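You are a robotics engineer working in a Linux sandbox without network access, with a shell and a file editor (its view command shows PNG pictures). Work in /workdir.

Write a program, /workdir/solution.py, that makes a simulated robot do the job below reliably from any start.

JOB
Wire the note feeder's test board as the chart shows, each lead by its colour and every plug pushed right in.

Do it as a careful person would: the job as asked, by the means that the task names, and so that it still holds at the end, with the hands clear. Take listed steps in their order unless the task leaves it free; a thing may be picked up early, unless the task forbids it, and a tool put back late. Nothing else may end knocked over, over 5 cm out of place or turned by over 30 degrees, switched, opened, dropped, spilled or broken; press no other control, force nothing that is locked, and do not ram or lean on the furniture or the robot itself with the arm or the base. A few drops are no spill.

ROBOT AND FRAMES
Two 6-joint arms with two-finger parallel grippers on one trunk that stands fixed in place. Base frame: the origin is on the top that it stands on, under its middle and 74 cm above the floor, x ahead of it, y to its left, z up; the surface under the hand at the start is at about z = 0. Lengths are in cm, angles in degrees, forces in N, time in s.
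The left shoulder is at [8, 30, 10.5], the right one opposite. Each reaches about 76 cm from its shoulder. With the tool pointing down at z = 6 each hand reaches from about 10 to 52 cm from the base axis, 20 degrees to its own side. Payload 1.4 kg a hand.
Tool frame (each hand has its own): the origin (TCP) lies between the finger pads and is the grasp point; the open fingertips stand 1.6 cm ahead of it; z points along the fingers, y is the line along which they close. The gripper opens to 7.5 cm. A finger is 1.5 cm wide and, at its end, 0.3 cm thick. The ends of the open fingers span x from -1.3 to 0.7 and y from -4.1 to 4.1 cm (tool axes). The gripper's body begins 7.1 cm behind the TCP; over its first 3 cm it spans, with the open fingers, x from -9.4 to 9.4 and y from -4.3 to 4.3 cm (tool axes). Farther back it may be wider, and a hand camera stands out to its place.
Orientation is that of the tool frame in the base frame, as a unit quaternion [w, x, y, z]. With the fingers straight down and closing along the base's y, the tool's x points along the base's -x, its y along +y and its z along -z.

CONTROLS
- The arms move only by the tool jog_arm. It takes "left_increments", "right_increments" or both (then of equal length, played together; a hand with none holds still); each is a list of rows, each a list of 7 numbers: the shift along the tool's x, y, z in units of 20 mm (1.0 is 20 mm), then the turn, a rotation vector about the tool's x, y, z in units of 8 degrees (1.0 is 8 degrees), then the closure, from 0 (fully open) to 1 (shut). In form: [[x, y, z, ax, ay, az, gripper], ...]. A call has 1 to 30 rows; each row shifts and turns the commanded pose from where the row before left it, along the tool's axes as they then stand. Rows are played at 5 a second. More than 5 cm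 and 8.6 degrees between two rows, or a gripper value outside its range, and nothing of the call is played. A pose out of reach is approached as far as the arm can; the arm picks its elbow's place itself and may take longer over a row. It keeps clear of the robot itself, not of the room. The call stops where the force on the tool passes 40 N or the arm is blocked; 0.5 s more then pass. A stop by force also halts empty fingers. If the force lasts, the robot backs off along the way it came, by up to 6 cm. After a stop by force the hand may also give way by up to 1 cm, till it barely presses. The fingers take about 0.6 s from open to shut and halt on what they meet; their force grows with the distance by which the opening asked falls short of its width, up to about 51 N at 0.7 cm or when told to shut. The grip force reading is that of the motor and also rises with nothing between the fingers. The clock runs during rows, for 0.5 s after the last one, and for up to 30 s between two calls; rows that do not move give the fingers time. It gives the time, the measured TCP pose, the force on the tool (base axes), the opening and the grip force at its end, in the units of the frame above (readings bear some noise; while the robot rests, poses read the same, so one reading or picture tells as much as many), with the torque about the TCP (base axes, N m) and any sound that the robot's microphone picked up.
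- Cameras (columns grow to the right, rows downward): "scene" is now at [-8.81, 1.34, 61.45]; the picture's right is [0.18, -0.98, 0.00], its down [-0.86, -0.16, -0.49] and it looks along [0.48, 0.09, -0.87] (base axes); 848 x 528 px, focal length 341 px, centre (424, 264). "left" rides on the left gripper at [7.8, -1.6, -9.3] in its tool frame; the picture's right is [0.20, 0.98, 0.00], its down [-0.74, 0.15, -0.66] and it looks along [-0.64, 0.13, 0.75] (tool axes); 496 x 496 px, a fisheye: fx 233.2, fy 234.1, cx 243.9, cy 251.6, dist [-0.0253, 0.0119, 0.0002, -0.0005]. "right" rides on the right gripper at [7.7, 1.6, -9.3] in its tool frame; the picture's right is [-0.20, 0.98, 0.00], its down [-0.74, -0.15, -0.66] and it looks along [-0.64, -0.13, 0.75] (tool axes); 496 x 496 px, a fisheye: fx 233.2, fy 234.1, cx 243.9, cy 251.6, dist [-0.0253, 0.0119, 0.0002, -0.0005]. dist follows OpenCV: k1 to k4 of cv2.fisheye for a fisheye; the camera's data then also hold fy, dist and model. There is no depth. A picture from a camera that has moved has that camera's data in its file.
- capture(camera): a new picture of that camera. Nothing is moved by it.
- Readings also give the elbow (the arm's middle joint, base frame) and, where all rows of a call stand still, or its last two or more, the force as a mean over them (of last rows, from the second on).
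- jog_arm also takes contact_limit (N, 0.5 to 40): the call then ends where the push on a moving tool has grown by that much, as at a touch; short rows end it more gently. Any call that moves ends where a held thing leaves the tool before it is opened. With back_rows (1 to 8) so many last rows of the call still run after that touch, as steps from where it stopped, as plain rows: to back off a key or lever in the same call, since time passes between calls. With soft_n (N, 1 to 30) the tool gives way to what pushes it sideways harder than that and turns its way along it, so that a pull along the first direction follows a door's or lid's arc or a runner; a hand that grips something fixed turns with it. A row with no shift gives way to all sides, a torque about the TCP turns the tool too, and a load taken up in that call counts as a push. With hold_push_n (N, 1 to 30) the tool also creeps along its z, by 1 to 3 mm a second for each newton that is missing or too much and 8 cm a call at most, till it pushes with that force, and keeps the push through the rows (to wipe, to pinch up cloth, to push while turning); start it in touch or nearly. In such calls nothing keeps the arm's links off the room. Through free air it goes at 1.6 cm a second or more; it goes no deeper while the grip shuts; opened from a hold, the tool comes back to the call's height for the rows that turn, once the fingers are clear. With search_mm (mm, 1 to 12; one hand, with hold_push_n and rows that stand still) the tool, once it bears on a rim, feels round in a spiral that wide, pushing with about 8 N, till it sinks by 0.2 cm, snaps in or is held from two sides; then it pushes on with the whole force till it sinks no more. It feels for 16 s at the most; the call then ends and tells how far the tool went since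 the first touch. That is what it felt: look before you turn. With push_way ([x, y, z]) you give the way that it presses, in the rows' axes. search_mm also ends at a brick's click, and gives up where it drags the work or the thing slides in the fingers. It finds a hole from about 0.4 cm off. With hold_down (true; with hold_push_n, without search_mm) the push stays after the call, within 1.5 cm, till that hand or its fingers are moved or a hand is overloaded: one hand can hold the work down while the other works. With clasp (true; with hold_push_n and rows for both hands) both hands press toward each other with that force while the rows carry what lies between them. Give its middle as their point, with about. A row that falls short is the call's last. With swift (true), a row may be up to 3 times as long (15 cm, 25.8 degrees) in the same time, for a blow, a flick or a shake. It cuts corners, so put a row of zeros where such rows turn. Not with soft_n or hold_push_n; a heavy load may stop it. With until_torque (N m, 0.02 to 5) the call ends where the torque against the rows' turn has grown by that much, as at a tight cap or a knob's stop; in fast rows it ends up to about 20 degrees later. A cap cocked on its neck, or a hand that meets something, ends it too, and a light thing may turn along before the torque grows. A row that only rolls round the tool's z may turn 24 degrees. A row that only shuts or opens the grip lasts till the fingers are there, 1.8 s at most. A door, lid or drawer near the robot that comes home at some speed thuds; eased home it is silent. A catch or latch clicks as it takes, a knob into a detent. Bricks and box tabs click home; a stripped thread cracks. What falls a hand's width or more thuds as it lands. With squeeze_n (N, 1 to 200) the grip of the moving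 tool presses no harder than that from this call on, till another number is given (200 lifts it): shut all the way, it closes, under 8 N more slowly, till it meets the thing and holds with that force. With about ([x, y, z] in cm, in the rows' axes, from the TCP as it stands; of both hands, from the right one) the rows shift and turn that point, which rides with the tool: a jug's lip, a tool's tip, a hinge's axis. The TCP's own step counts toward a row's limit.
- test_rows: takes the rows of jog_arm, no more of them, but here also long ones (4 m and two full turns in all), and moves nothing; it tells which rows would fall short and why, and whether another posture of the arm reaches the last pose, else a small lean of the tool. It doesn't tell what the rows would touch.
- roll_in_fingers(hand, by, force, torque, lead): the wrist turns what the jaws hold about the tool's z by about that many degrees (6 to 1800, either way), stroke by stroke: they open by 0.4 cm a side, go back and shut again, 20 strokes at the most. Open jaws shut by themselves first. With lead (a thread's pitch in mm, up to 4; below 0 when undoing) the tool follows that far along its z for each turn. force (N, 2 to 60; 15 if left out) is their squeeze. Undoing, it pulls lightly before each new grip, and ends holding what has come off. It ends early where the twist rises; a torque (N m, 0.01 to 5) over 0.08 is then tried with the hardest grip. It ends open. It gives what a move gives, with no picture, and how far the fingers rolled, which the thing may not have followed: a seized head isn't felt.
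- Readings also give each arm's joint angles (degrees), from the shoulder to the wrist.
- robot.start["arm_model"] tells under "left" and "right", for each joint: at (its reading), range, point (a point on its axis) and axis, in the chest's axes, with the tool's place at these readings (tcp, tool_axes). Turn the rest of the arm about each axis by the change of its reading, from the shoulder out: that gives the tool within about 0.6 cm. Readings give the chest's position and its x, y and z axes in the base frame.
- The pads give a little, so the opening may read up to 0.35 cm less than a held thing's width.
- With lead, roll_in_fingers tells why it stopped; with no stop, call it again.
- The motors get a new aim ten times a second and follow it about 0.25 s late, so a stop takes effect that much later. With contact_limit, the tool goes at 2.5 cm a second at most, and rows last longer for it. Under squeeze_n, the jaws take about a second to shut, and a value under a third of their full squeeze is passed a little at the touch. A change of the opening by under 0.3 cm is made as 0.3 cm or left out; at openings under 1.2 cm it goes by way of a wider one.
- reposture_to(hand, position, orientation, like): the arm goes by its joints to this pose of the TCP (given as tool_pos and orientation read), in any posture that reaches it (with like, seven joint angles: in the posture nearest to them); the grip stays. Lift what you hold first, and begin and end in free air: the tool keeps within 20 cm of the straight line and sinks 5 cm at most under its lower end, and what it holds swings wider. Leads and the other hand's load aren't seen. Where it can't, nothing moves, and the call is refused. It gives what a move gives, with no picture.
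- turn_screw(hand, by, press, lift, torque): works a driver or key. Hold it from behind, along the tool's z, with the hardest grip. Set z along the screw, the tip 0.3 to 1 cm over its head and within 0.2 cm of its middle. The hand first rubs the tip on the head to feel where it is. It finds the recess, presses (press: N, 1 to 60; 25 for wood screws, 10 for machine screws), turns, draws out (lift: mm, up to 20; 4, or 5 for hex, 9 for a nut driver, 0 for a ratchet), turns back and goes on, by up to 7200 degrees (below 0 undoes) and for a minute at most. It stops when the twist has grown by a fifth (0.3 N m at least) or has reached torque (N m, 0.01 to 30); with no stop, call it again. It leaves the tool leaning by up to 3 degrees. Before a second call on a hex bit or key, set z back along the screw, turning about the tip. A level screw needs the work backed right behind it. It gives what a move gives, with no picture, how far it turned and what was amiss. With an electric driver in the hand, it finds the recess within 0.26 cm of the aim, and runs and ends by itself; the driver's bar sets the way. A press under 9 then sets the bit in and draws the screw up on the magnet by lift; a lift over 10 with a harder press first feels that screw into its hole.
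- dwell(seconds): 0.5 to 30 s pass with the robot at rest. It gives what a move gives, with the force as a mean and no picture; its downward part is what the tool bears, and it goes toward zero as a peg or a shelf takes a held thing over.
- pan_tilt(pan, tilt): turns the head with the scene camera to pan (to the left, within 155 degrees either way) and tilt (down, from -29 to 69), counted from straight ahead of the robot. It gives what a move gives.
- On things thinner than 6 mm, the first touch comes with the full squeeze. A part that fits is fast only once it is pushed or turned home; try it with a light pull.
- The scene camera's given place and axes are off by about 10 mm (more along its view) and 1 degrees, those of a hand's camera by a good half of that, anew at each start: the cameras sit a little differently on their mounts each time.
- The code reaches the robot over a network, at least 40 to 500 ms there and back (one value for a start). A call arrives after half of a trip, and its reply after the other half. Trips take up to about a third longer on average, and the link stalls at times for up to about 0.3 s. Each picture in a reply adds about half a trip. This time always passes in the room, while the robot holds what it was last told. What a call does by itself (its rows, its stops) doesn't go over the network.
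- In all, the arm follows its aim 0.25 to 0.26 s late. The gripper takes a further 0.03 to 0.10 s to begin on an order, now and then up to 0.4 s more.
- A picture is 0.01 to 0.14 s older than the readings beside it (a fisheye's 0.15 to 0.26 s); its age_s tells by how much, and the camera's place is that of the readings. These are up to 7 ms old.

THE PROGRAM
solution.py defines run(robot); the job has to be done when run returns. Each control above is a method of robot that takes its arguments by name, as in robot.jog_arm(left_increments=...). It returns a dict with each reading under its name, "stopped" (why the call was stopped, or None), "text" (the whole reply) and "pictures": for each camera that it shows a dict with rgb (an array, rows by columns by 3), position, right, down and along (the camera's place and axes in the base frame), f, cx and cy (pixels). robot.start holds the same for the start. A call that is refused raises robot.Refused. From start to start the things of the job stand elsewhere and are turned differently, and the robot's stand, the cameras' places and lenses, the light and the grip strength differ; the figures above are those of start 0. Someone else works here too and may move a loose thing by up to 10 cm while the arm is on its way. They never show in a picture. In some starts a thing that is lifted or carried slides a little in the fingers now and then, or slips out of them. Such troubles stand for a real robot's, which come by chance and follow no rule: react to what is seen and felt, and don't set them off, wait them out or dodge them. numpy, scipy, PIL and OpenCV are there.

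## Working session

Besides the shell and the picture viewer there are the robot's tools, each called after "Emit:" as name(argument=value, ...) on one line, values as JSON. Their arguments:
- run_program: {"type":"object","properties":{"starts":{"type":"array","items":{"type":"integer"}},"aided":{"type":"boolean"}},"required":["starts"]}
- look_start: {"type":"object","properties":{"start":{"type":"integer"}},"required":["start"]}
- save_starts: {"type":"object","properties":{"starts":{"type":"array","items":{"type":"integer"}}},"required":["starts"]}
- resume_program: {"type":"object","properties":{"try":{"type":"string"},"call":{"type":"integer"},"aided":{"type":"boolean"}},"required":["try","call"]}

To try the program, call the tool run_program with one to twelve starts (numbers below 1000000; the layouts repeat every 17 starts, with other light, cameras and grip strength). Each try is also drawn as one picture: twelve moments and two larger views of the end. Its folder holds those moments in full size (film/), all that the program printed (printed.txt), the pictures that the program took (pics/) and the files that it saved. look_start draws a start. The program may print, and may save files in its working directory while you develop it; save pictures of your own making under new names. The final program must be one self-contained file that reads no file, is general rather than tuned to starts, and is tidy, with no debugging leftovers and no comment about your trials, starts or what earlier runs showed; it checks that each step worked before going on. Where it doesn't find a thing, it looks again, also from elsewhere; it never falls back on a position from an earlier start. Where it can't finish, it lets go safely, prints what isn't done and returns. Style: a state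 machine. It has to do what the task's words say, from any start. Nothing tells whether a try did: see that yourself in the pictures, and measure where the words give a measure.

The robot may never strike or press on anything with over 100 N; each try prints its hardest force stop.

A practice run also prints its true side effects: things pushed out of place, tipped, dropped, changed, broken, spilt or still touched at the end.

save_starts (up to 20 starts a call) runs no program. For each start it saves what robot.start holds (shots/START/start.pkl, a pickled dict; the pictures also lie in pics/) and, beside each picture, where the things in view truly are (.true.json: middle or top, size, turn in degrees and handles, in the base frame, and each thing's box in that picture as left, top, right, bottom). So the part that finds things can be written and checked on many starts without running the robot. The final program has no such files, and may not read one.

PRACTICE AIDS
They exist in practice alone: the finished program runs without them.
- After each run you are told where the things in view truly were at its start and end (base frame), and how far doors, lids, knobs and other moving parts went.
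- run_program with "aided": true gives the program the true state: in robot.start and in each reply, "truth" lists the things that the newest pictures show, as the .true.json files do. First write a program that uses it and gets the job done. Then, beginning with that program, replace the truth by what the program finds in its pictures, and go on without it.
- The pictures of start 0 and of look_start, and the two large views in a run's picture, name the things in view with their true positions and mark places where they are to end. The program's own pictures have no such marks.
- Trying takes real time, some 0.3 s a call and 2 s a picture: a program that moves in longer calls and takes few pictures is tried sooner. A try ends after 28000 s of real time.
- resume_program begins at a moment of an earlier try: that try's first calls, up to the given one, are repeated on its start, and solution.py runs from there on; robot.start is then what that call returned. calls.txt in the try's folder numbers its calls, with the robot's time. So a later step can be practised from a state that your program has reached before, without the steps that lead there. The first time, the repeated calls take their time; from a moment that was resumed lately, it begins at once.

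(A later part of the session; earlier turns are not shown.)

```bash
cd /workdir; wc -l src/*.py; cat dev/build.sh; cat src/a_head.py src/b_arm.py
```

```text
   75 src/a_head.py
  329 src/b_arm.py
  156 src/c_view.py
  183 src/d_board.py
  181 src/e_room.py
  195 src/f_plug.py
  738 src/g_job.py
 1857 total
#!/bin/bash
# build.sh clean : the program alone;  build.sh [python lines...] : with the development harness
cd /workdir
if [ "$1" = clean ]; then cat src/[a-z]_*.py | grep -v '#D$' > solution.py; else cat src/[a-z]_*.py dev/harness.py > solution.py; for l in "$@"; do echo "$l" >> solution.py; done; fi
python3 -c "import ast;ast.parse(open('/workdir/solution.py').read())"
"""Wire the note feeder's test board as its chart shows.

The left hand picks each plug up from above.  The right hand then holds it by the pin while the
left hand takes it again from behind, and the left hand pushes it into its socket.  Both hand
cameras are first calibrated on the board's sockets.

Lengths are in cm and forces in N.  Angles are in degrees, joint vectors in radians.  World poses
are those of the base frame, with the table top at z = 0.
"""
import contextlib
import functools
import itertools
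import math

import cv2
import numpy as np
from scipy import ndimage
from scipy.optimize import least_squares
from scipy.spatial import ConvexHull, cKDTree
from scipy.spatial.transform import Rotation

UP = np.array([0.0, 0.0, 1.0])


class Setback(Exception):
    """A step did not work; the message says what was seen or felt."""


# ---------------------------------------------------------------------------------- geometry

def unit(v):
    v = np.asarray(v, float)
    return v / np.linalg.norm(v, axis=-1, keepdims=True)


def cosd(angle):
    return math.cos(math.radians(angle))


def sind(angle):
    return math.sin(math.radians(angle))


def heading(yaw, rise=0.0):
    """Unit vector with this compass angle and this rise over the level."""
    return np.array([cosd(yaw) * cosd(rise), sind(yaw) * cosd(rise), sind(rise)])


def yaw_of(v):
    return math.degrees(math.atan2(v[1], v[0]))


def turn(rotvec):
    return cv2.Rodrigues(np.asarray(rotvec, float))[0]


def rotvec(R):
    return Rotation.from_matrix(R).as_rotvec()


def frame(z, x):
    """Axes with this z, and x as near to the given one as can be."""
    z = unit(z)
    x = unit(x - np.dot(x, z) * z)
    return np.column_stack([x, np.cross(z, x), z])


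def at_height(point, z):
    return np.array([point[0], point[1], z])


def ramp(value, low, high):
    return np.clip((value - low) / (high - low), 0.0, 1.0)


# -------------------------------------------------------------------------------------- arms

JOINTS = [0, 1, 3, 4, 5, 6]                       # the readings list one joint that never moves
JOINT_STIFFNESS = np.array([80.0, 80, 80, 10, 10, 10])          # N m per radian
JOINT_FRICTION = np.radians([0.3, 0.5, 0.5, 0.6, 0.5, 0.5])     # how far a motor trails its command
JOINT_PLAY = np.radians([0.15, 0.04, 0.04, 0.05, 0.07, 0.06])   # how far a link trails its motor
JOINT_SAG = np.array([0, 0.6, 0.2, 0.6, 0.7, 0.2])              # degrees with the hand's weight ...
SAG_LEVER = np.array([1, 40, 40, 15, 10, 4])                    # ... this far from the joint
HAND_MASS_CENTRE = np.array([-4.0, 0, -12])
WALL = -40.0                                      # y that nothing may pass: a wall stands beside the right arm
FULL_OPENING = 7.5
FINGER_APEX = np.array([0.57, 0.0, 1.55])         # the corner of a tip that its camera sees foremost ...
APEX_INSET = 0.17                                 # ... lies this far behind the pad


@functools.lru_cache
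def hand_points(opening):
    """Points of the tool frame that outline fingers, gripper body, wrist and camera."""
    y = opening / 2
    flare = min(y + 2.5, 4.3)
    lines = [[(0.6, y + 0.3, 1.6), (1, y + 0.9, -1.8), (1.3, y + 2.8, -5.5), (0.5, 4.3, -7.1), (0, 4, -19)],
             [(-0.6, y + 0.3, 1.6), (-4, y + 1.5, -2.8), (-8.3, flare, -4.5), (-9.4, 4.3, -7.1), (-8, 4, -19)],
             [(0, y, 1.6), (-4, y, -2.8), (-8.3, min(y, 1), -4.5), (-9.4, 1, -7.1)],
             [(-4, y + 1.5, -2.8), (-4.5, 4.6, -6), (-4.5, 4.6, -19)],
             [(0.5, 1, -9), (6.4, 1, -8), (9.2, 1, -8), (9.2, 1, -10.8)],
             [(6.4, 2.8, -8), (9.2, 2.8, -8), (9.2, 2.8, -10.8)]]
    side = np.vstack([np.linspace(a, b, 2 + int(math.dist(a, b) / 1.5))
                      for line in lines for a, b in zip(line, line[1:])])
    return np.vstack([side, side * (1, -1, 1)])


def box(xs, ys, zs):
    return np.array(list(itertools.product(xs, ys, zs)), float)


def gripper_solids(opening):
    """The two fingers and the gripper's body as convex solids in the tool frame."""
    tip, waist, root = box((-0.55, 0.6), (0, 0.3), [1.55]), box((-3, 0.9), (0, 1.0), [-1.8]), box((-6, 1.2), (0, 2.8), [-5.6])
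    return [(np.vstack(part) + (0, opening / 2, 0)) * (1, side, 1) for part in ((tip, waist), (waist, root))
            for side in (1, -1)] + [box((-9.4, 1.0), (-4.6, 4.6), (-5.6, -20))]


class Chain:
    """One arm's kinematics as its motors report them."""

    def __init__(self, model, chest, chest_axes):
        axes = np.array(chest_axes).T
        self.home = np.radians(model["at"])[JOINTS]
        self.range = np.radians(model["range"])[JOINTS]
        self.points = np.array(model["point"])[JOINTS] @ axes.T + chest
        self.axes = unit(np.array(model["axis"])[JOINTS] @ axes.T)
        self.cross = np.cross(np.eye(3), self.axes[:, None])
        self.tcp = axes @ model["tcp"] + chest
        self.tool = Rotation.from_matrix(axes @ np.array(model["tool_axes"]).T).as_matrix()

    def links(self, q):
        """Tool position and axes, joint places and axes, for one joint vector or a stack of them."""
        angles = (q - self.home)[..., None, None]
        turns = np.eye(3) + np.sin(angles) * self.cross + (1 - np.cos(angles)) * (self.cross @ self.cross)
        R, t, points, axes = np.broadcast_to(np.eye(3), (*q.shape[:-1], 3, 3)), np.zeros(3), [], []
        for i, (point, axis) in enumerate(zip(self.points, self.axes)):
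            points.append(R @ point + t)
            axes.append(R @ axis)
            R = R @ turns[..., i, :, :]
            t = points[-1] - R @ point
        return R @ self.tcp + t, R @ self.tool, np.stack(points, -2), np.stack(axes, -2)

    def forward(self, q):
        return self.links(q)[:2]

    def levers(self, q, point, force):
        """Torque on each joint of a force at this point of the tool frame."""
        p, R, points, axes = self.links(q)
        return (axes * np.cross((p + R @ point)[..., None, :] - points, force)).sum(-1)

    def inverse(self, p, R, q):
        """The joint angles near q that give this pose, or None."""
        weight = np.array([1, 1, 1, 15, 15, 15.0])
        for _ in range(30):
            here, tool, points, axes = self.links(q)
            error = weight * np.r_[p - here, cv2.Rodrigues(R @ tool.T)[0].ravel()]
            if np.linalg.norm(error) < 0.005:
                return q
            J = weight[:, None] * np.vstack([np.cross(axes, here - points).T, axes.T])
            step = J.T @ np.linalg.solve(J @ J.T + 0.3 * np.eye(6), error)
            q = q + step * min(1.0, 0.5 / np.abs(step).max())
        return None

    def margin(self, q):
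        """Degrees to the nearest joint limit; a nearly straight elbow, or one near the wall, counts like a limit."""
        to_limit = np.degrees(np.minimum(q - self.range[:, 0], self.range[:, 1] - q).min(-1))
        to_straight = (np.maximum(np.degrees(q[..., 2]) - 18, 0) / 10) ** 2
        to_wall = 4 * (self.links(q)[2][..., 2, 1] - 4 - WALL)
        return np.min([to_limit, to_straight, to_wall], 0)


class Arm:
    """One arm: its readings, its calibration and the commands sent to it."""

    # Calibration vector: camera shift and turn, joint offsets, shift and turn of the base, sag.
    SPREAD = np.array([0.7] * 3 + [1.0] * 3 + [1.5] * 6 + [0.7, 0.7, 0.3] + [0.3] * 3 + [0.3] * 5)

    def __init__(self, robot, name):
        start = robot.start
        self.robot, self.name = robot, name
        self.chain = Chain(start["arm_model"][name], start["chest position"], start["chest axes"])
        self.base = at_height(self.chain.points[0], 0.0)
        self.errors = np.zeros(len(self.SPREAD))
        self.q = self.chain.home
        self.read(start)
        self.aim = self.reading                   # the joint vector of the commanded pose ...
        self.aim_known = True                     # ... which the robot alters when a pose is out of reach
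        self.opening = FULL_OPENING
        self.load = None                          # the plug that the hand holds, in the tool frame
        p, R = self.chain.forward(self.reading)
        camera = View(start["pictures"][name])
        self.mount = R.T @ (camera.p - p), R.T @ camera.R
        self.cast = np.zeros(3)
        self.cast = View(start["pictures"][name], self).colour_cast()

    def read(self, reply):
        w, x, y, z = reply[self.name + "_orientation"]
        coarse = np.radians(reply[self.name + "_joint angles"])[JOINTS]
        fine = self.chain.inverse(np.array(reply[self.name + "_tool_pos"]),
                                  Rotation.from_quat([x, y, z, w]).as_matrix(), coarse)
        self.track(coarse if fine is None else fine)
        self.width = reply[self.name + "_width"]
        self.force = np.array(reply[self.name + "_force"])

    def track(self, reading):
        """The links follow their motors once the play is taken up."""
        self.reading, self.q = reading, np.clip(self.q, reading - JOINT_PLAY, reading + JOINT_PLAY)

    def bends(self, q):
        """How far the joints truly stand from q: their offsets and their sag under the hand's weight."""
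        sag = (JOINT_SAG + np.r_[0, self.errors[18:]]) / SAG_LEVER
        return np.radians(self.errors[6:12] + sag * self.chain.levers(q, HAND_MASS_CENTRE, -UP))

    def base_pose(self):
        R = turn(np.radians(self.errors[15:18]))
        return self.base + self.errors[12:15] - R @ self.base, R

    def pose(self, q=None):
        """Where the tool truly is at these joint readings (by default the present ones)."""
        q = self.q if q is None else q
        p, R = self.chain.forward(q + self.bends(q))
        shift, tilt = self.base_pose()
        return p @ tilt.T + shift, tilt @ R

    def camera_pose(self, q):
        p, R = self.pose(q)
        return p + R @ (self.mount[0] + self.errors[:3]), R @ turn(np.radians(self.errors[3:6])) @ self.mount[1]

    def place(self, point):
        """A point of the tool frame in the world."""
        p, R = self.pose()
        return p + R @ point

    def outline(self, q=None, opening=None):
        """The hand's outline points in the world, for one joint vector or a stack of them."""
        p, R = self.pose(q)
        points = hand_points(self.opening if opening is None else opening)
        if self.load:
            points = np.vstack([points, self.load.tip])
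        return p[..., None, :] + points @ np.swapaxes(R, -1, -2)

    def solve(self, p, R, near=None, margin=2.0):
        """Joint readings at which the tool truly has this pose, or None."""
        shift, tilt = self.base_pose()
        p, R = tilt.T @ (p - shift), tilt.T @ R
        if near is None:
            near = self.chain.home.copy()
            bearing = math.radians(yaw_of(p - 17 * R[:, 2] - self.base))
            near[0] = bearing * self.chain.axes[0, 2]
            twist = self.chain.forward(near)[1].T @ R
            near[5] -= math.atan2(twist[1, 0] - twist[0, 1], twist[0, 0] + twist[1, 1])
        q = self.chain.inverse(p, R, near)
        if q is None:
            return None
        q = (q - self.bends(q - self.bends(q)) + math.pi) % (2 * math.pi) - math.pi
        return q if self.chain.margin(q) >= margin else None

    def posture(self, p, R, near=None):
        """Joint readings for a pose that has to be reached."""
        q = self.solve(p, R, near, margin=0.5)
        if q is None:
            raise Setback(f"the {self.name} arm cannot reach {np.round(p, 1)}")
        return q

    def aloft(self, p, R):
        """Joint readings for this high pose, with the tool swung outward no more than it must be."""
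        outward = unit(at_height(p, 0) - self.base)
        for lean in np.radians(range(0, 120, 10)):
            q = self.solve(p + 5 * math.sin(lean) * outward, turn(lean * np.cross(outward, UP)) @ R, margin=3)
            if q is not None:
                return q
        raise Setback(f"the {self.name} arm cannot rise to {np.round(p, 1)}")

    def need(self, p, R):
        """Joint readings for a pose close to the present one."""
        return self.posture(p, R, self.q)

    def give(self, q, force):
        """How far beyond q the joints must be commanded for the held pin to exert this force."""
        return self.chain.levers(q, self.load.tip, force) / 100 / JOINT_STIFFNESS

    def rows(self, path, speed):
        """jog_arm rows that take the commanded pose through these joint vectors."""
        rows, last = [], self.aim
        for goal in path:
            count = 1
            while True:
                poses = [self.chain.forward(last + (goal - last) * i / count) for i in range(count + 1)]
                steps = np.array([[*(Ra.T @ (b - a) / 2), *(np.degrees(rotvec(Ra.T @ Rb)) / 8)]
                                  for (a, Ra), (b, Rb) in zip(poses, poses[1:])])
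                load = max(np.linalg.norm(steps[:, :3], axis=1).max() * 10 / speed,
                           np.linalg.norm(steps[:, 3:], axis=1).max())
                if load <= 1:
                    break
                count = int(count * load) + 1
            rows += steps.tolist()
            last = goal
        return rows

    def send(self, rows, **options):
        """Play the rows; False if the arm was stopped or fell short."""
        closure = 1 - self.opening / FULL_OPENING
        for i in range(0, len(rows), 30):
            part = [[*map(float, row), float(closure)] for row in rows[i:i + 30]]
            reply = self.robot.jog_arm(**{self.name + "_increments": part}, **options)
            self.read(reply)
            if reply["stopped"] or any("out of reach" in key for key in reply):
                self.aim_known = bool(reply["stopped"])
                if reply["stopped"] or np.linalg.norm(self.force) < 10:
                    self.aim = self.reading
                return False
        return True

    def follow(self, path, speed=14.0, rest=1, **options):
        """Command these joint vectors in turn, at so many cm a second; False if stopped."""
        rows = self.rows(path, speed) + [[0.0] * 6] * rest
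        self.aim = path[-1]
        return self.send(rows, **options)

    def lead(self, q, start):
        """The command that brings the joints from start to q against their friction."""
        return q + (JOINT_FRICTION + JOINT_PLAY) * np.clip((q - start) / math.radians(0.25), -1, 1)

    def reset_aim(self):
        """Make the present pose the commanded one."""
        p, R = self.chain.forward(self.reading)
        x, y, z, w = Rotation.from_matrix(R).as_quat().tolist()
        like = np.insert(np.degrees(self.reading), 2, 0).tolist()
        with contextlib.suppress(self.robot.Refused):
            self.read(self.robot.reposture_to(hand=self.name, position=p.tolist(), orientation=[w, x, y, z], like=like))
            self.aim, self.aim_known = self.reading, True

    def go(self, q, via=(), **options):
        """Move through free air to q; where the joints end up tells if the commanded pose has drifted."""
        if not self.aim_known:
            self.reset_aim()
        origin, start = self.q, via[-1] if len(via) else self.q
        if not self.follow([*via, self.lead(q, start)], **options):
            self.follow([self.q + (origin - self.q) * min(1.0, 0.15 / (np.abs(origin - self.q).max() + 1e-6))], speed=6.0)
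            raise Setback(f"the {self.name} arm was stopped on its way")
        self.aim = self.aim + 0.12 * np.clip(self.q - q, -0.015, 0.015) * (np.abs(q - start) > 0.05)

    def slide(self, p, R, speed=6.0, rest=2):
        """Move straight to this pose."""
        here = self.pose()[0]
        goal, via = self.need(p, R), []
        if math.dist(here, p) > 3:
            via = [self.need((here + p) / 2, self.pose((self.q + goal) / 2)[1])]
        self.go(goal, via, speed=speed, rest=rest)

    def settle(self, p, R, within=0.1):
        """Move straight to this pose and work off what friction leaves of the way."""
        self.slide(p, R)
        goal = self.need(p, R)
        for _ in range(3):
            if math.dist(self.pose()[0], p) < within:
                break
            short = goal - self.q
            onward = np.abs(self.aim - self.reading) > 0.4 * JOINT_FRICTION
            onward &= np.sign(self.aim - self.reading) == np.sign(short)
            aim = np.where(onward, self.aim + short, goal + (0.85 * JOINT_FRICTION + JOINT_PLAY) * np.sign(short))
            self.follow([np.where(np.abs(short) > np.radians([0.06, 0.06, 0.08, 0.12, 0.12, 0.4]), aim, self.aim)], rest=2)
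            note("      settle", np.degrees(short), np.degrees(goal - self.q), self.pose()[0] - p)  #D

    def withdraw(self, distance):
        """Move the hand straight back, as far toward this distance as the arm can."""
        p, R = self.pose()
        for share in (1.0, 0.7, 0.4):
            goal = self.solve(p - share * distance * R[:, 2], R, self.q, margin=0.5)
            if goal is not None:
                self.follow([self.lead(goal, self.q)], speed=8.0, rest=0)
                return

    def rise(self, height):
        """Go straight up to this height, if the hand is lower."""
        p, R = self.pose()
        if p[2] < height:
            self.go(self.aloft(at_height(p, height), R), speed=10.0, rest=0)

    def wait(self):
        """Come to rest and take new readings."""
        self.send([[0.0] * 6])

    def grip(self, opening):
        self.opening = opening
        self.wait()

    def let_go(self, opening=2.4, distance=4.0):
        self.grip(opening)
        self.load = None
        self.withdraw(distance)

    @property
    def holds(self):
        return self.load is not None and self.width > 0.1

    def look(self):
        return View(self.robot.capture(camera=self.name)["pictures"][self.name], self)

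    def solids(self):
        p, R = self.pose()
        return [p + solid @ R.T for solid in gripper_solids(self.width)]
```

```bash
cd /workdir; sed -n 1,420p src/g_job.py
```

```text
# ----------------------------------------------------------------------------------- the job

def top_grasp(way, lean, pitch=0.0):
    """A plug with this pitch across the tips of a leaning hand, its pin toward the camera (way 1) or not (way -1)."""
    axis = np.array([way * cosd(lean - pitch), 0, sind(lean - pitch)])
    return Plug(np.array([-0.1, 0, 0.95 + 0.5 * abs(sind(lean))]) + 0.8 * axis, axis)


def from_above(plug, way, roll, grasp, back):
    """The tool pose so far back from this grasp of a lying plug, rolled about the plug by so many degrees."""
    closing = turn(plug.axis * math.radians(roll)) @ unit(np.cross(plug.axis, way * UP))
    return holding(grasp, plug.centre, plug.axis, closing, back)


def pin_is_free(grasp):
    """Whether a hand that holds a plug like this leaves the other hand room to take the pin."""
    return grasp.axis[2] > sind(-5 if grasp.axis[0] < 0 else -17)


REAR_GRASP = Plug((0.19, 0, 1.2), (cosd(62), 0, sind(62)))
PIN_GRASP = Plug((0.42, 0, 3.28), (-sind(10), 0, -cosd(10)))
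PICK_OPENING = 2.1
BODY_WIDTHS = (0.85, 1.3)                         # readings of a hand that has shut on a plug's body ...
PIN_WIDTHS = (0.1, 0.6)                           # ... and on its pin
PIN_LENGTH = PLUG_TIP - PLUG_FACE
HOME_GAPS = (0.22, 0.55)                          # a plug seen higher over its block is not home: from near, from far
CLEAR_HEIGHT = 23.0                               # an empty hand that has risen so far is out of the cords
HANGING_HEIGHT = 53.0                             # a lead that hangs from so high passes over the arches
FIRM_PUSH = 30                                    # N
MOST_SETBACKS, MOST_STEPS = 30, 400

# Places to search for plugs, in the board's frame.
SEARCH_PLACES = [(30, 3), (-30, 8), (42, 8), (0, 0), (28, -10), (-26, -6), (13, 0), (-13, 0), (28, 17),
                 (-40, 14), (46, -6), (0, 14), (0, -14), (-42, -2), (-26, 20), (56, 6), (42, 22)]

# Where to aim the pin in turn, from the hole's middle: away from the camera, and sideways.
PECKS = [(0, 0), (0, 0), (-0.1, 0), (0.1, 0), (-0.2, 0), (0, 0.1), (0, -0.1), (0.2, 0)]


class Job:
    """The state machine: each state is a method that returns the next one.

    survey, calibrate and plan come once.  Each plug then goes through find, pick, present, clamp,
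    regrasp, approach, insert, seat and check; inspect ends the job.  rake and fetch move a plug that
    lies badly, retake takes hold of one that stands proud, and a setback leads to recover.
    """

    def __init__(self, robot):
        self.robot = robot
        self.left, self.right = Arm(robot, "left"), Arm(robot, "right")
        self.room = None
        self.wiring = {}                          # colour: its two sockets
        self.lying = {}                           # colour: its loose plugs as last seen
        self.todo = None                          # colours, one entry for each plug still to go in
        self.retakes = dict.fromkeys(SOCKETS, 0)  # how often the plug in each socket was taken hold of again
        self.home = set()                         # sockets whose plugs have been seen right in
        self.unchecked = list(SOCKETS)            # sockets that have yet to be looked at when all is in
        self.failures = 0                         # setbacks with the plug in work
        self.again = None                         # the state to try again with the plug still in the hand
        self.colour = self.socket = None          # the plug in work and where it is to go
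        self.plug = None                          # its pose in the world while it is clamped or stands
        self.trailing = None                      # where the lead's other plug lies, if that is loose too
        self.station = None                       # centre, axis and upward side of the plug at the handover
        self.closing = None                       # the line along which the left hand closes at the socket
        self.sides_tried = []                     # the lines along which it has closed there before
        self.hole = None                          # the socket's middle as the left camera sees it

    def run(self):
        state, setbacks = self.survey, 0
        for _ in range(MOST_STEPS):
            note("STATE", state.__name__, self.colour, self.socket, "call", self.robot.n, "t", self.robot.clock)  #D
            checkpoint(self, state)  #D
            try:
                state = state()
            except (Setback, self.robot.Refused) as trouble:
                print(f"{state.__name__}: {trouble}")
                note("SETBACK", state.__name__, trouble)  #D
                state, setbacks, self.failures = self.recover, setbacks + 1, self.failures + 1
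            if state is None or setbacks > MOST_SETBACKS:
                break
        self.finish()

    # ---- things that many states do

    def other(self, arm):
        return self.right if arm is self.left else self.left

    def park(self, arm, withdraw=False):
        """Take the hand out of the way, unless it is there; with withdraw it first opens and draws back."""
        q = arm.chain.home + (0, -0.3, 0.15, 0, 0, 0)
        q[0] = math.radians(55 if arm is self.left else 0) * arm.chain.axes[0, 2]
        if self.room is None:
            arm.go(q)
        elif np.abs(arm.q - q).max() > 0.1:
            if withdraw:
                arm.let_go()
            self.room.travel(arm, q, speed=20.0, rest=0)

    def keeper(self):
        """The hand that holds the plug, if one does."""
        return next((arm for arm in (self.left, self.right) if arm.holds), None)

    def chance(self):
        """A random cost that grows with the setbacks, so that a step is not tried the same way for ever."""
        return self.room.random.uniform(0, self.failures)

    def sight(self, arm, plug, screens=()):
        """What is known of the plug after another look with this hand's camera."""
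        seen = observe(arm.look(), self.colour, plug, screens)
        if seen is None:
            raise Setback(f"the {arm.name} camera does not show the {self.colour} plug where it was")
        note("    belief", arm.name, seen.centre, seen.axis, "truth", true_plug(self, seen))  #D
        return seen

    def take_body(self, arm, plug):
        """Shut the hand on the body of this plug."""
        opening = arm.opening
        arm.grip(0.0)
        width = arm.width
        if not BODY_WIDTHS[0] < width < BODY_WIDTHS[1]:
            arm.grip(opening)
            raise Setback(f"the {arm.name} hand shut to {width:.1f} cm, not on a plug's body")
        arm.load = plug.into(*arm.pose()).loosen(0.12, 4).loosen(0.5, 10, np.array([0.0, 1, 0]))
        arm.load.between_pads()

    def check_load(self, arm):
        """See that the plug is still in the fingers, and how it sits; gives the picture."""
        arm.wait()
        if not BODY_WIDTHS[0] < arm.width < BODY_WIDTHS[1]:
            raise Setback(f"the {self.colour} plug is no longer in the {arm.name} hand")
        view = arm.look()
        slips = (0.1, 3), (0.5, 15 if arm.load.axis[2] > 0.7 else 3)
        beliefs = [arm.load.copy().loosen(*slip).between_pads() for slip in slips]
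        near, wide = (observe(view, self.colour, belief.out_of(*arm.pose())) for belief in beliefs)
        seen = wide if near is None or wide and wide.quality > max(1.5 * near.quality, 0.14) else near
        if seen is None:
            raise Setback(f"the {self.colour} plug is not seen in the {arm.name} hand")
        arm.load = seen.into(*arm.pose())
        note("    load", arm.load.centre, yaw_of(arm.load.axis[[0, 2]]), arm.load.axis[1], "width", arm.width, "quality", near and near.quality, wide and wide.quality)  #D
        return view

    def crowding(self, place, reach):
        """How far the other loose leads come within reach of this place."""
        points = [plug.at(along) for colour in set(self.todo) - {self.colour}
                  for plug in self.lying.get(colour, []) for along in (1.5, 0, -1.5, -5, -9, -13)]
        return max([0.0] + [reach - math.dist(place, point) for point in points])

    # ---- getting to know the place

    def survey(self):
        """Read the chart and find the board with the head's camera."""
        for arm in (self.left, self.right):
            arm.opening = 4.0
            self.park(arm)
        for pan, tilt in ((25, 50), (15, 55), (35, 45), (0, 50), (25, 62), (-25, 50)):
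            self.robot.pan_tilt(pan=pan, tilt=tilt)
            view = View(self.robot.capture(camera="scene")["pictures"]["scene"])
            chart = read_chart(view)
            board, score = locate_board(view, np.array([32.0, 15, 0]), 45, range(-180, 0, 3))
            if chart and score > 0.45:
                self.wiring, foot = chart
                self.room = Room(board, foot, (self.left, self.right))
                return self.calibrate
        raise Setback("the chart and the board are not both in view")

    def calibrate(self):
        """Look at the sockets from many postures with each hand, and fit the arms' errors to them."""
        room = self.room
        for arm, u, count in ((self.left, 0, 14), (self.right, 6, 12)):
            self.park(self.other(arm))
            arm.errors = np.zeros_like(arm.errors)
            postures, _ = room.viewpoints(arm, room.board.point(u, 0, BLOCK_TOP), 17, 33)
            if len(postures) < count:
                raise Setback(f"the {arm.name} hand has no view of the board")
            chosen = [postures[0]]
            while len(chosen) < count:
                apart = np.linalg.norm((postures[:, None] - chosen) * (2, 1, 1, 1, 1.5, 0.7), axis=2).min(1)
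                chosen.append(postures[apart.argmax()])
            views = []
            while chosen:
                room.travel(arm, chosen.pop(np.abs(chosen - arm.q).max(1).argmin()), rest=3)
                views.append(arm.look())
            seen_before = room.board.centre
            room.board = fit_arm(arm, views, room.board, arm is self.left)
            room.chart.centre += room.board.centre - seen_before
        return self.plan

    def look_over(self, place):
        """Look down on this place from a new viewpoint, with a hand that can; gives the loose plugs by colour."""
        room = self.room
        for steepness, arm in itertools.product((0.9, 0.7), (self.left, self.right)):
            postures, sights = room.viewpoints(arm, place, 19, 29 if room.board.beyond(place) > 0 else 36)
            good = np.linalg.norm(arm.camera_pose(postures)[0] - arm.camera_pose(arm.q)[0], axis=1) > 6
            if (good & (sights[:, 2] < -steepness)).any():
                break
        else:
            return {}
        self.park(self.other(arm))
        over_edge = np.maximum(0, sights @ (place - room.board.centre) / 20 + 0.15)
        costs = np.abs(postures - arm.q).max(1) / 15 + sights[:, 2] + 0.3 * over_edge - good
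        room.travel(arm, postures[costs.argmin()], rest=3)
        view, found = arm.look(), {}
        room.follow_board(view)
        for colour in set(self.todo or self.wiring):
            plugs = [plug.loosen(1.0, 0, unit(plug.centre - view.p)) for plug in spot_plugs(view, colour, room)]
            if plugs:
                found[colour] = plugs
        note("  look_over", arm.name, place, view.tag, {c: [(p.centre.round(1).tolist(), round(float(p.quality), 2)) for p in found[c]] for c in found})  #D
        return found

    def plan(self):
        """See where the leads lie, and order the work: the inner sockets from the back, then the outer ones."""
        for u, v in SEARCH_PLACES:
            if len(self.lying) < len(self.wiring):
                self.lying = self.look_over(self.room.board.point(u, v)) | self.lying
        ends = {colour: min(SOCKETS[name] for name in names) for colour, names in self.wiring.items()}
        self.todo = sorted(2 * list(ends), key=lambda colour: (abs(ends[colour][0]), -ends[colour][1], ends[colour]))
        restrict(self)  #D
        note("  plan", self.todo)  #D
        return self.find

    # ---- picking a plug up

    def find(self):
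        """Look for the next plug, first where it was last; one that keeps failing is left till later."""
        if not self.todo:
            return self.inspect
        if self.failures > 5:
            self.todo, self.failures = sorted(self.todo, key=self.todo[0].__eq__), 0
        self.colour = self.todo[0]
        anchor = self.room.leash = self.room.anchor(self.colour)
        places = [self.room.board.point(u, v) for u, v in SEARCH_PLACES]
        if self.colour in self.lying:
            last = at_height(np.mean([plug.centre for plug in self.lying[self.colour]], 0), 0)
            places = [last] + sorted(places, key=lambda place: math.dist(place, last))
        for place in places:
            if anchor is None or math.dist(place, anchor) < CORD_LENGTH + 8:
                if self.confirm(self.look_over(place).get(self.colour)):
                    return self.pick
        raise Setback(f"no loose {self.colour} plug is to be seen")

    def confirm(self, plugs):
        """Whether some of these plugs are seen alike from another viewpoint too, which a cord in the air is not."""
        for _ in range(3):
            if not plugs:
                break
            alike = [plug for plug in plugs for old in self.lying.get(self.colour, [])
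                     if math.dist(plug.centre, old.centre) < 1.6 and plug.axis @ old.axis > 0.7]
            self.lying[self.colour] = alike[:2 if self.room.leash is None else 1] or plugs
            if alike:
                return True
            plugs = self.look_over(plugs[0].centre).get(self.colour)
        return False

    def grasps(self, arm, plug, ways=(1, -1), rolls=(0, -22, 22)):
        """The ways in which this hand can take the plug from above, as (cost, way, roll, grasp)."""
        pitch = math.degrees(math.asin(plug.axis[2]))
        for way, roll, lean in itertools.product(ways, rolls, (-30, -22, -12, 0, 8, 16, 24, 31)):
            grasp = top_grasp(way, lean, pitch)
            postures = [arm.solve(*from_above(plug, way, roll, grasp, back), margin=0.5) for back in (-0.4, 4.5)]
            if all(q is not None for q in postures):
                points, tips = arm.outline(postures[0], PICK_OPENING), hand_points(PICK_OPENING)[:, 2] > 0
                points[tips, 2] = points[tips, 2].clip(plug.at(-0.8)[2] + 0.3)
                room = self.room.clearance(points).min()
                if room > -0.4:
                    detour = arm is self.right or not pin_is_free(grasp)
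                    end_on = max(0.0, unit(grasp.centre - arm.mount[0]) @ grasp.axis - 0.8)
                    awkward = abs(lean - 6 - pitch / 4) / 12 + 0.4 * way + abs(roll) / 15 + 15 * end_on
                    strained = max(0.0, 4 - arm.chain.margin(np.array(postures)).min())
                    hooked = max(0.0, 1 - self.room.headroom(arm.camera_pose(postures[0])[0]))
                    yield awkward + (strained + hooked) / 2 + 5 * max(0.0, 0.7 - room) + 10 * detour, way, roll, grasp

    def first_socket(self):
        """The socket for the plug in work: of its lead's free ones, the left one or the back one."""
        free = [name for name in self.wiring[self.colour] if name not in self.room.seated]
        return min(free, key=lambda name: SOCKETS[name][0] - SOCKETS[name][1])

    def curls_back(self, plug):
        """Whether, with this plug seated first, the cord's own bend would draw the other one toward the board."""
        side = SOCKETS[self.first_socket()][0]
        return any(side * np.cross(plug.axis, other.centre - plug.centre)[2] > 0 for other in self.lying[self.colour])

    def pick(self):
        """Take the plug across its body; the right hand only fetches what the left cannot reach."""
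        plugs = self.lying[self.colour]
        options = [(cost + self.crowding(plug.at(-0.8), 2.5) + 2.5 * self.curls_back(plug) + self.chance(), arm, plug, *how)
                   for arm in (self.left, self.right) for plug in plugs for cost, *how in self.grasps(arm, plug)]
        cost, *best = min(options, key=lambda option: option[0], default=[math.inf])
        if -2 < self.room.board.beyond(plugs[0].centre) < 2.5 and self.room.leash is not None and cost > 4 - self.chance():
            return self.rake
        if not options:
            raise Setback(f"neither hand can get at the {self.colour} plug")
        arm, plug, way, roll, grasp = best
        note("  pick", arm.name, plug.centre, plug.axis, way, roll, yaw_of(grasp.axis[[0, 2]]), "cost", cost, self.curls_back(plug))  #D
        rest = [other.centre for other in plugs if other is not plug] + [plug.at(-8)]
        self.trailing = rest[0] if self.room.leash is None else None
        self.park(self.other(arm))
        arm.opening = PICK_OPENING
        self.room.travel(arm, arm.posture(*from_above(plug, way, roll, grasp, 4.5)), rest=3)
        for back in (1.8, 0.9):
            plug = self.room.rest_on_ground(self.sight(arm, plug.loosen(0.25, 4)))
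            grasp = min(self.grasps(arm, plug, [way], [roll]), key=lambda option: option[0], default=[grasp])[-1]
            arm.settle(*from_above(plug, way, roll, grasp, back), within=0.2)
        arm.slide(*from_above(plug, way, roll, grasp, -0.3))
        note("    down", arm.pose()[0] - from_above(plug, way, roll, grasp, 0)[0], arm.force)  #D
        self.take_body(arm, plug)
        self.again = self.present if arm is self.left else self.fetch
        arm.withdraw(4.0)
        self.check_load(arm)
        return self.again

    def rake(self):
        """Sweep a plug that lies at the board's edge out onto the table, with the shut fingers."""
        room, left, board = self.room, self.left, self.room.board
        place = board.local(self.lying[self.colour][0].centre)[:2]
        across = (np.abs(place) - BOARD_HALF).argmax()
        outward = np.sign(place[across]) * board.axes[:, across]
        edge = board.point(*place) + (0.9 - board.beyond(board.point(*place))) * outward
        stroke = [edge + out * outward + z * UP for out, z in ((0, 7.5), (0, 4.5), (0, 1.9), (2.5, 1.9), (5.5, 1.9))]
        self.park(self.right)
        left.opening = 0.0
        for lean, along in sorted(itertools.product((0.3, 0.1, -0.1), (1, -1)), key=lambda _: self.chance()):
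            R = frame(-UP - lean * outward, along * np.cross(UP, outward))
            path = [left.solve(p, R) for p in stroke]
            if all(q is not None for q in path) and room.fixed_clearance(left.outline(np.array(path))).min() > 1.5:
                room.travel(left, path[0])
                left.settle(*left.pose(path[1]))
                note("  rake", place, lean, along)  #D
                left.follow([left.lead(q, last) for last, q in zip(path[1:], path[2:])], speed=4.0)
                left.look()  #D
                left.rise(10)
                left.opening, self.failures = PICK_OPENING, self.failures + 1
                return self.find
        raise Setback(f"the {self.colour} plug cannot be swept clear of the board")

    def fetch(self):
        """Lay the held plug on a free spot of the table, where the left hand can take it well."""
        arm, room = self.keeper(), self.room
        if arm is None:
            return self.find
        load = arm.load
        height = max(FINGER_APEX[2], load.tip[2], load.rear[2]) + 0.7
        spots = [room.board.point(u, v) for u in (-32, -26, 26, 32) for v in range(-10, 15, 4)]
        for spot in sorted(spots, key=lambda spot: self.crowding(spot, 8) + abs(math.dist(spot, self.left.base) - 36) / 3
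                           + math.dist(spot, arm.pose()[0]) / 10 + self.chance()):
            turns = [frame(-UP, heading(yaw)) for yaw in range(0, 360, 30)]
            for R in sorted(turns, key=lambda R: (self.left.base - spot) @ R @ load.axis):
                low, high = (arm.solve(at_height(spot, z), R, margin=5) for z in (height, height + 7))
                if low is not None and high is not None and min(room.gap(arm, high) - 2.5, room.cord_slack(arm, high, load)) > -1:
                    room.travel(arm, high, speed=10.0)
                    arm.go(low, speed=6.0)
                    self.lying[self.colour] = [load.out_of(*arm.pose())]
                    arm.let_go()
                    return self.find
        arm.let_go()
        raise Setback("there is no free spot to lay the plug down")

    # ---- carrying

    def lifted(self, place, height, camera=None):
        """A posture with the left hand so high over this place, its camera turned as nearly that way as may be."""
        base = self.left.base
        inward, radius = yaw_of(base - place), min(math.dist(base[:2], place[:2]), 68 - height / 3)
        roll = 70 if camera is None else np.clip((yaw_of(camera) - inward + 180) % 360 - 180, -95, 95)
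        return self.left.aloft(at_height(base - radius * heading(inward), height), frame(-UP, heading(inward + roll)))

    def free_spot(self, hole):
        """A place on the table beside the board for the loose end of a lead that goes into this socket."""
        board = self.room.board
        side = np.sign(board.local(hole)[0])

        def cost(spot):
            return (self.crowding(spot, 10) + 0.5 * max(0.0, abs(math.dist(spot, self.left.base) - 35) - 5)
                    + 0.1 * abs(board.local(spot)[1] - 6))

        return min((at_height(hole, 0) + 23 * side * heading(board.yaw + angle) for angle in range(-30, 31, 5)), key=cost)

    def lay_out(self, spot, hole, camera=None):
        """Lift the whole lead, lower its loose end on the spot, and draw it straight toward the hole."""
        left, inward = self.left, unit(at_height(hole - spot, 0))
        note("  swing", self.trailing, spot, self.room.board.local(spot))  #D
        self.room.travel(left, self.lifted(self.trailing, 25))
        left.go(self.lifted(self.trailing, HANGING_HEIGHT), rest=2)
        left.go(self.lifted(spot, HANGING_HEIGHT, camera), rest=8)
        via = [self.lifted(spot, height, camera) for height in (40, 28)]
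        left.go(self.lifted(spot + 8 * inward, 20, camera), via, speed=8.0)
        self.trailing = spot

    # ---- taking the plug again from behind

    def handover_poses(self, centre, axis, up):
        """Tool poses at the handover: left showing the pin, left from behind, right on the pin."""
        side = np.cross(up, axis)
        return (holding(self.left.load, centre, axis, -np.sign(self.left.load.axis[0]) * side),
                holding(REAR_GRASP, centre, axis, -side), holding(PIN_GRASP, centre, axis, up))

    def handover_fits(self, *station):
        arms, backs, spares = (self.left, self.left, self.right), (5, 5, 8), (4, 10, 12)
        for arm, (p, R), grasp, back, spare in zip(arms, self.handover_poses(*station), (None, REAR_GRASP, None), backs, spares):
            near, far = arm.solve(p, R, margin=spare), arm.solve(p - back * R[:, 2], R, margin=spare / 2)
            if near is None or far is None or self.room.gap(arm, near) < 2 or self.room.cord_slack(arm, near, grasp) < 0:
                return False
        return True

    def present(self):
        """Hold the pin out to the right hand."""
        room, left = self.room, self.left
        if not pin_is_free(left.load):
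            return self.fetch
        if room.leash is None and room.board.local(self.trailing)[0] < BOARD_HALF[0]:
            hole = room.board.socket("MOTOR +")
            self.lay_out(self.free_spot(hole), hole)
        wish = np.minimum(room.board.point(26, 5, 20), (33, math.inf, math.inf))
        if room.leash is not None:
            wish = at_height(room.leash + 14 * unit(at_height(wish - room.leash, 0)), 24)
            if at_height(left.pose()[0] - room.leash, 0) @ (wish - room.leash) < 0:
                room.travel(left, self.lifted(room.leash, 26, left.base - room.leash), speed=12.0, rest=0)
        for offset in sorted(room.random.normal(0, 1.3, (1200, 5)), key=np.linalg.norm):
            centre = wish + offset[:3] * (5, 5, 2)
            axis = heading(yaw_of(centre - left.base) - 57 + 10 * offset[3])
```

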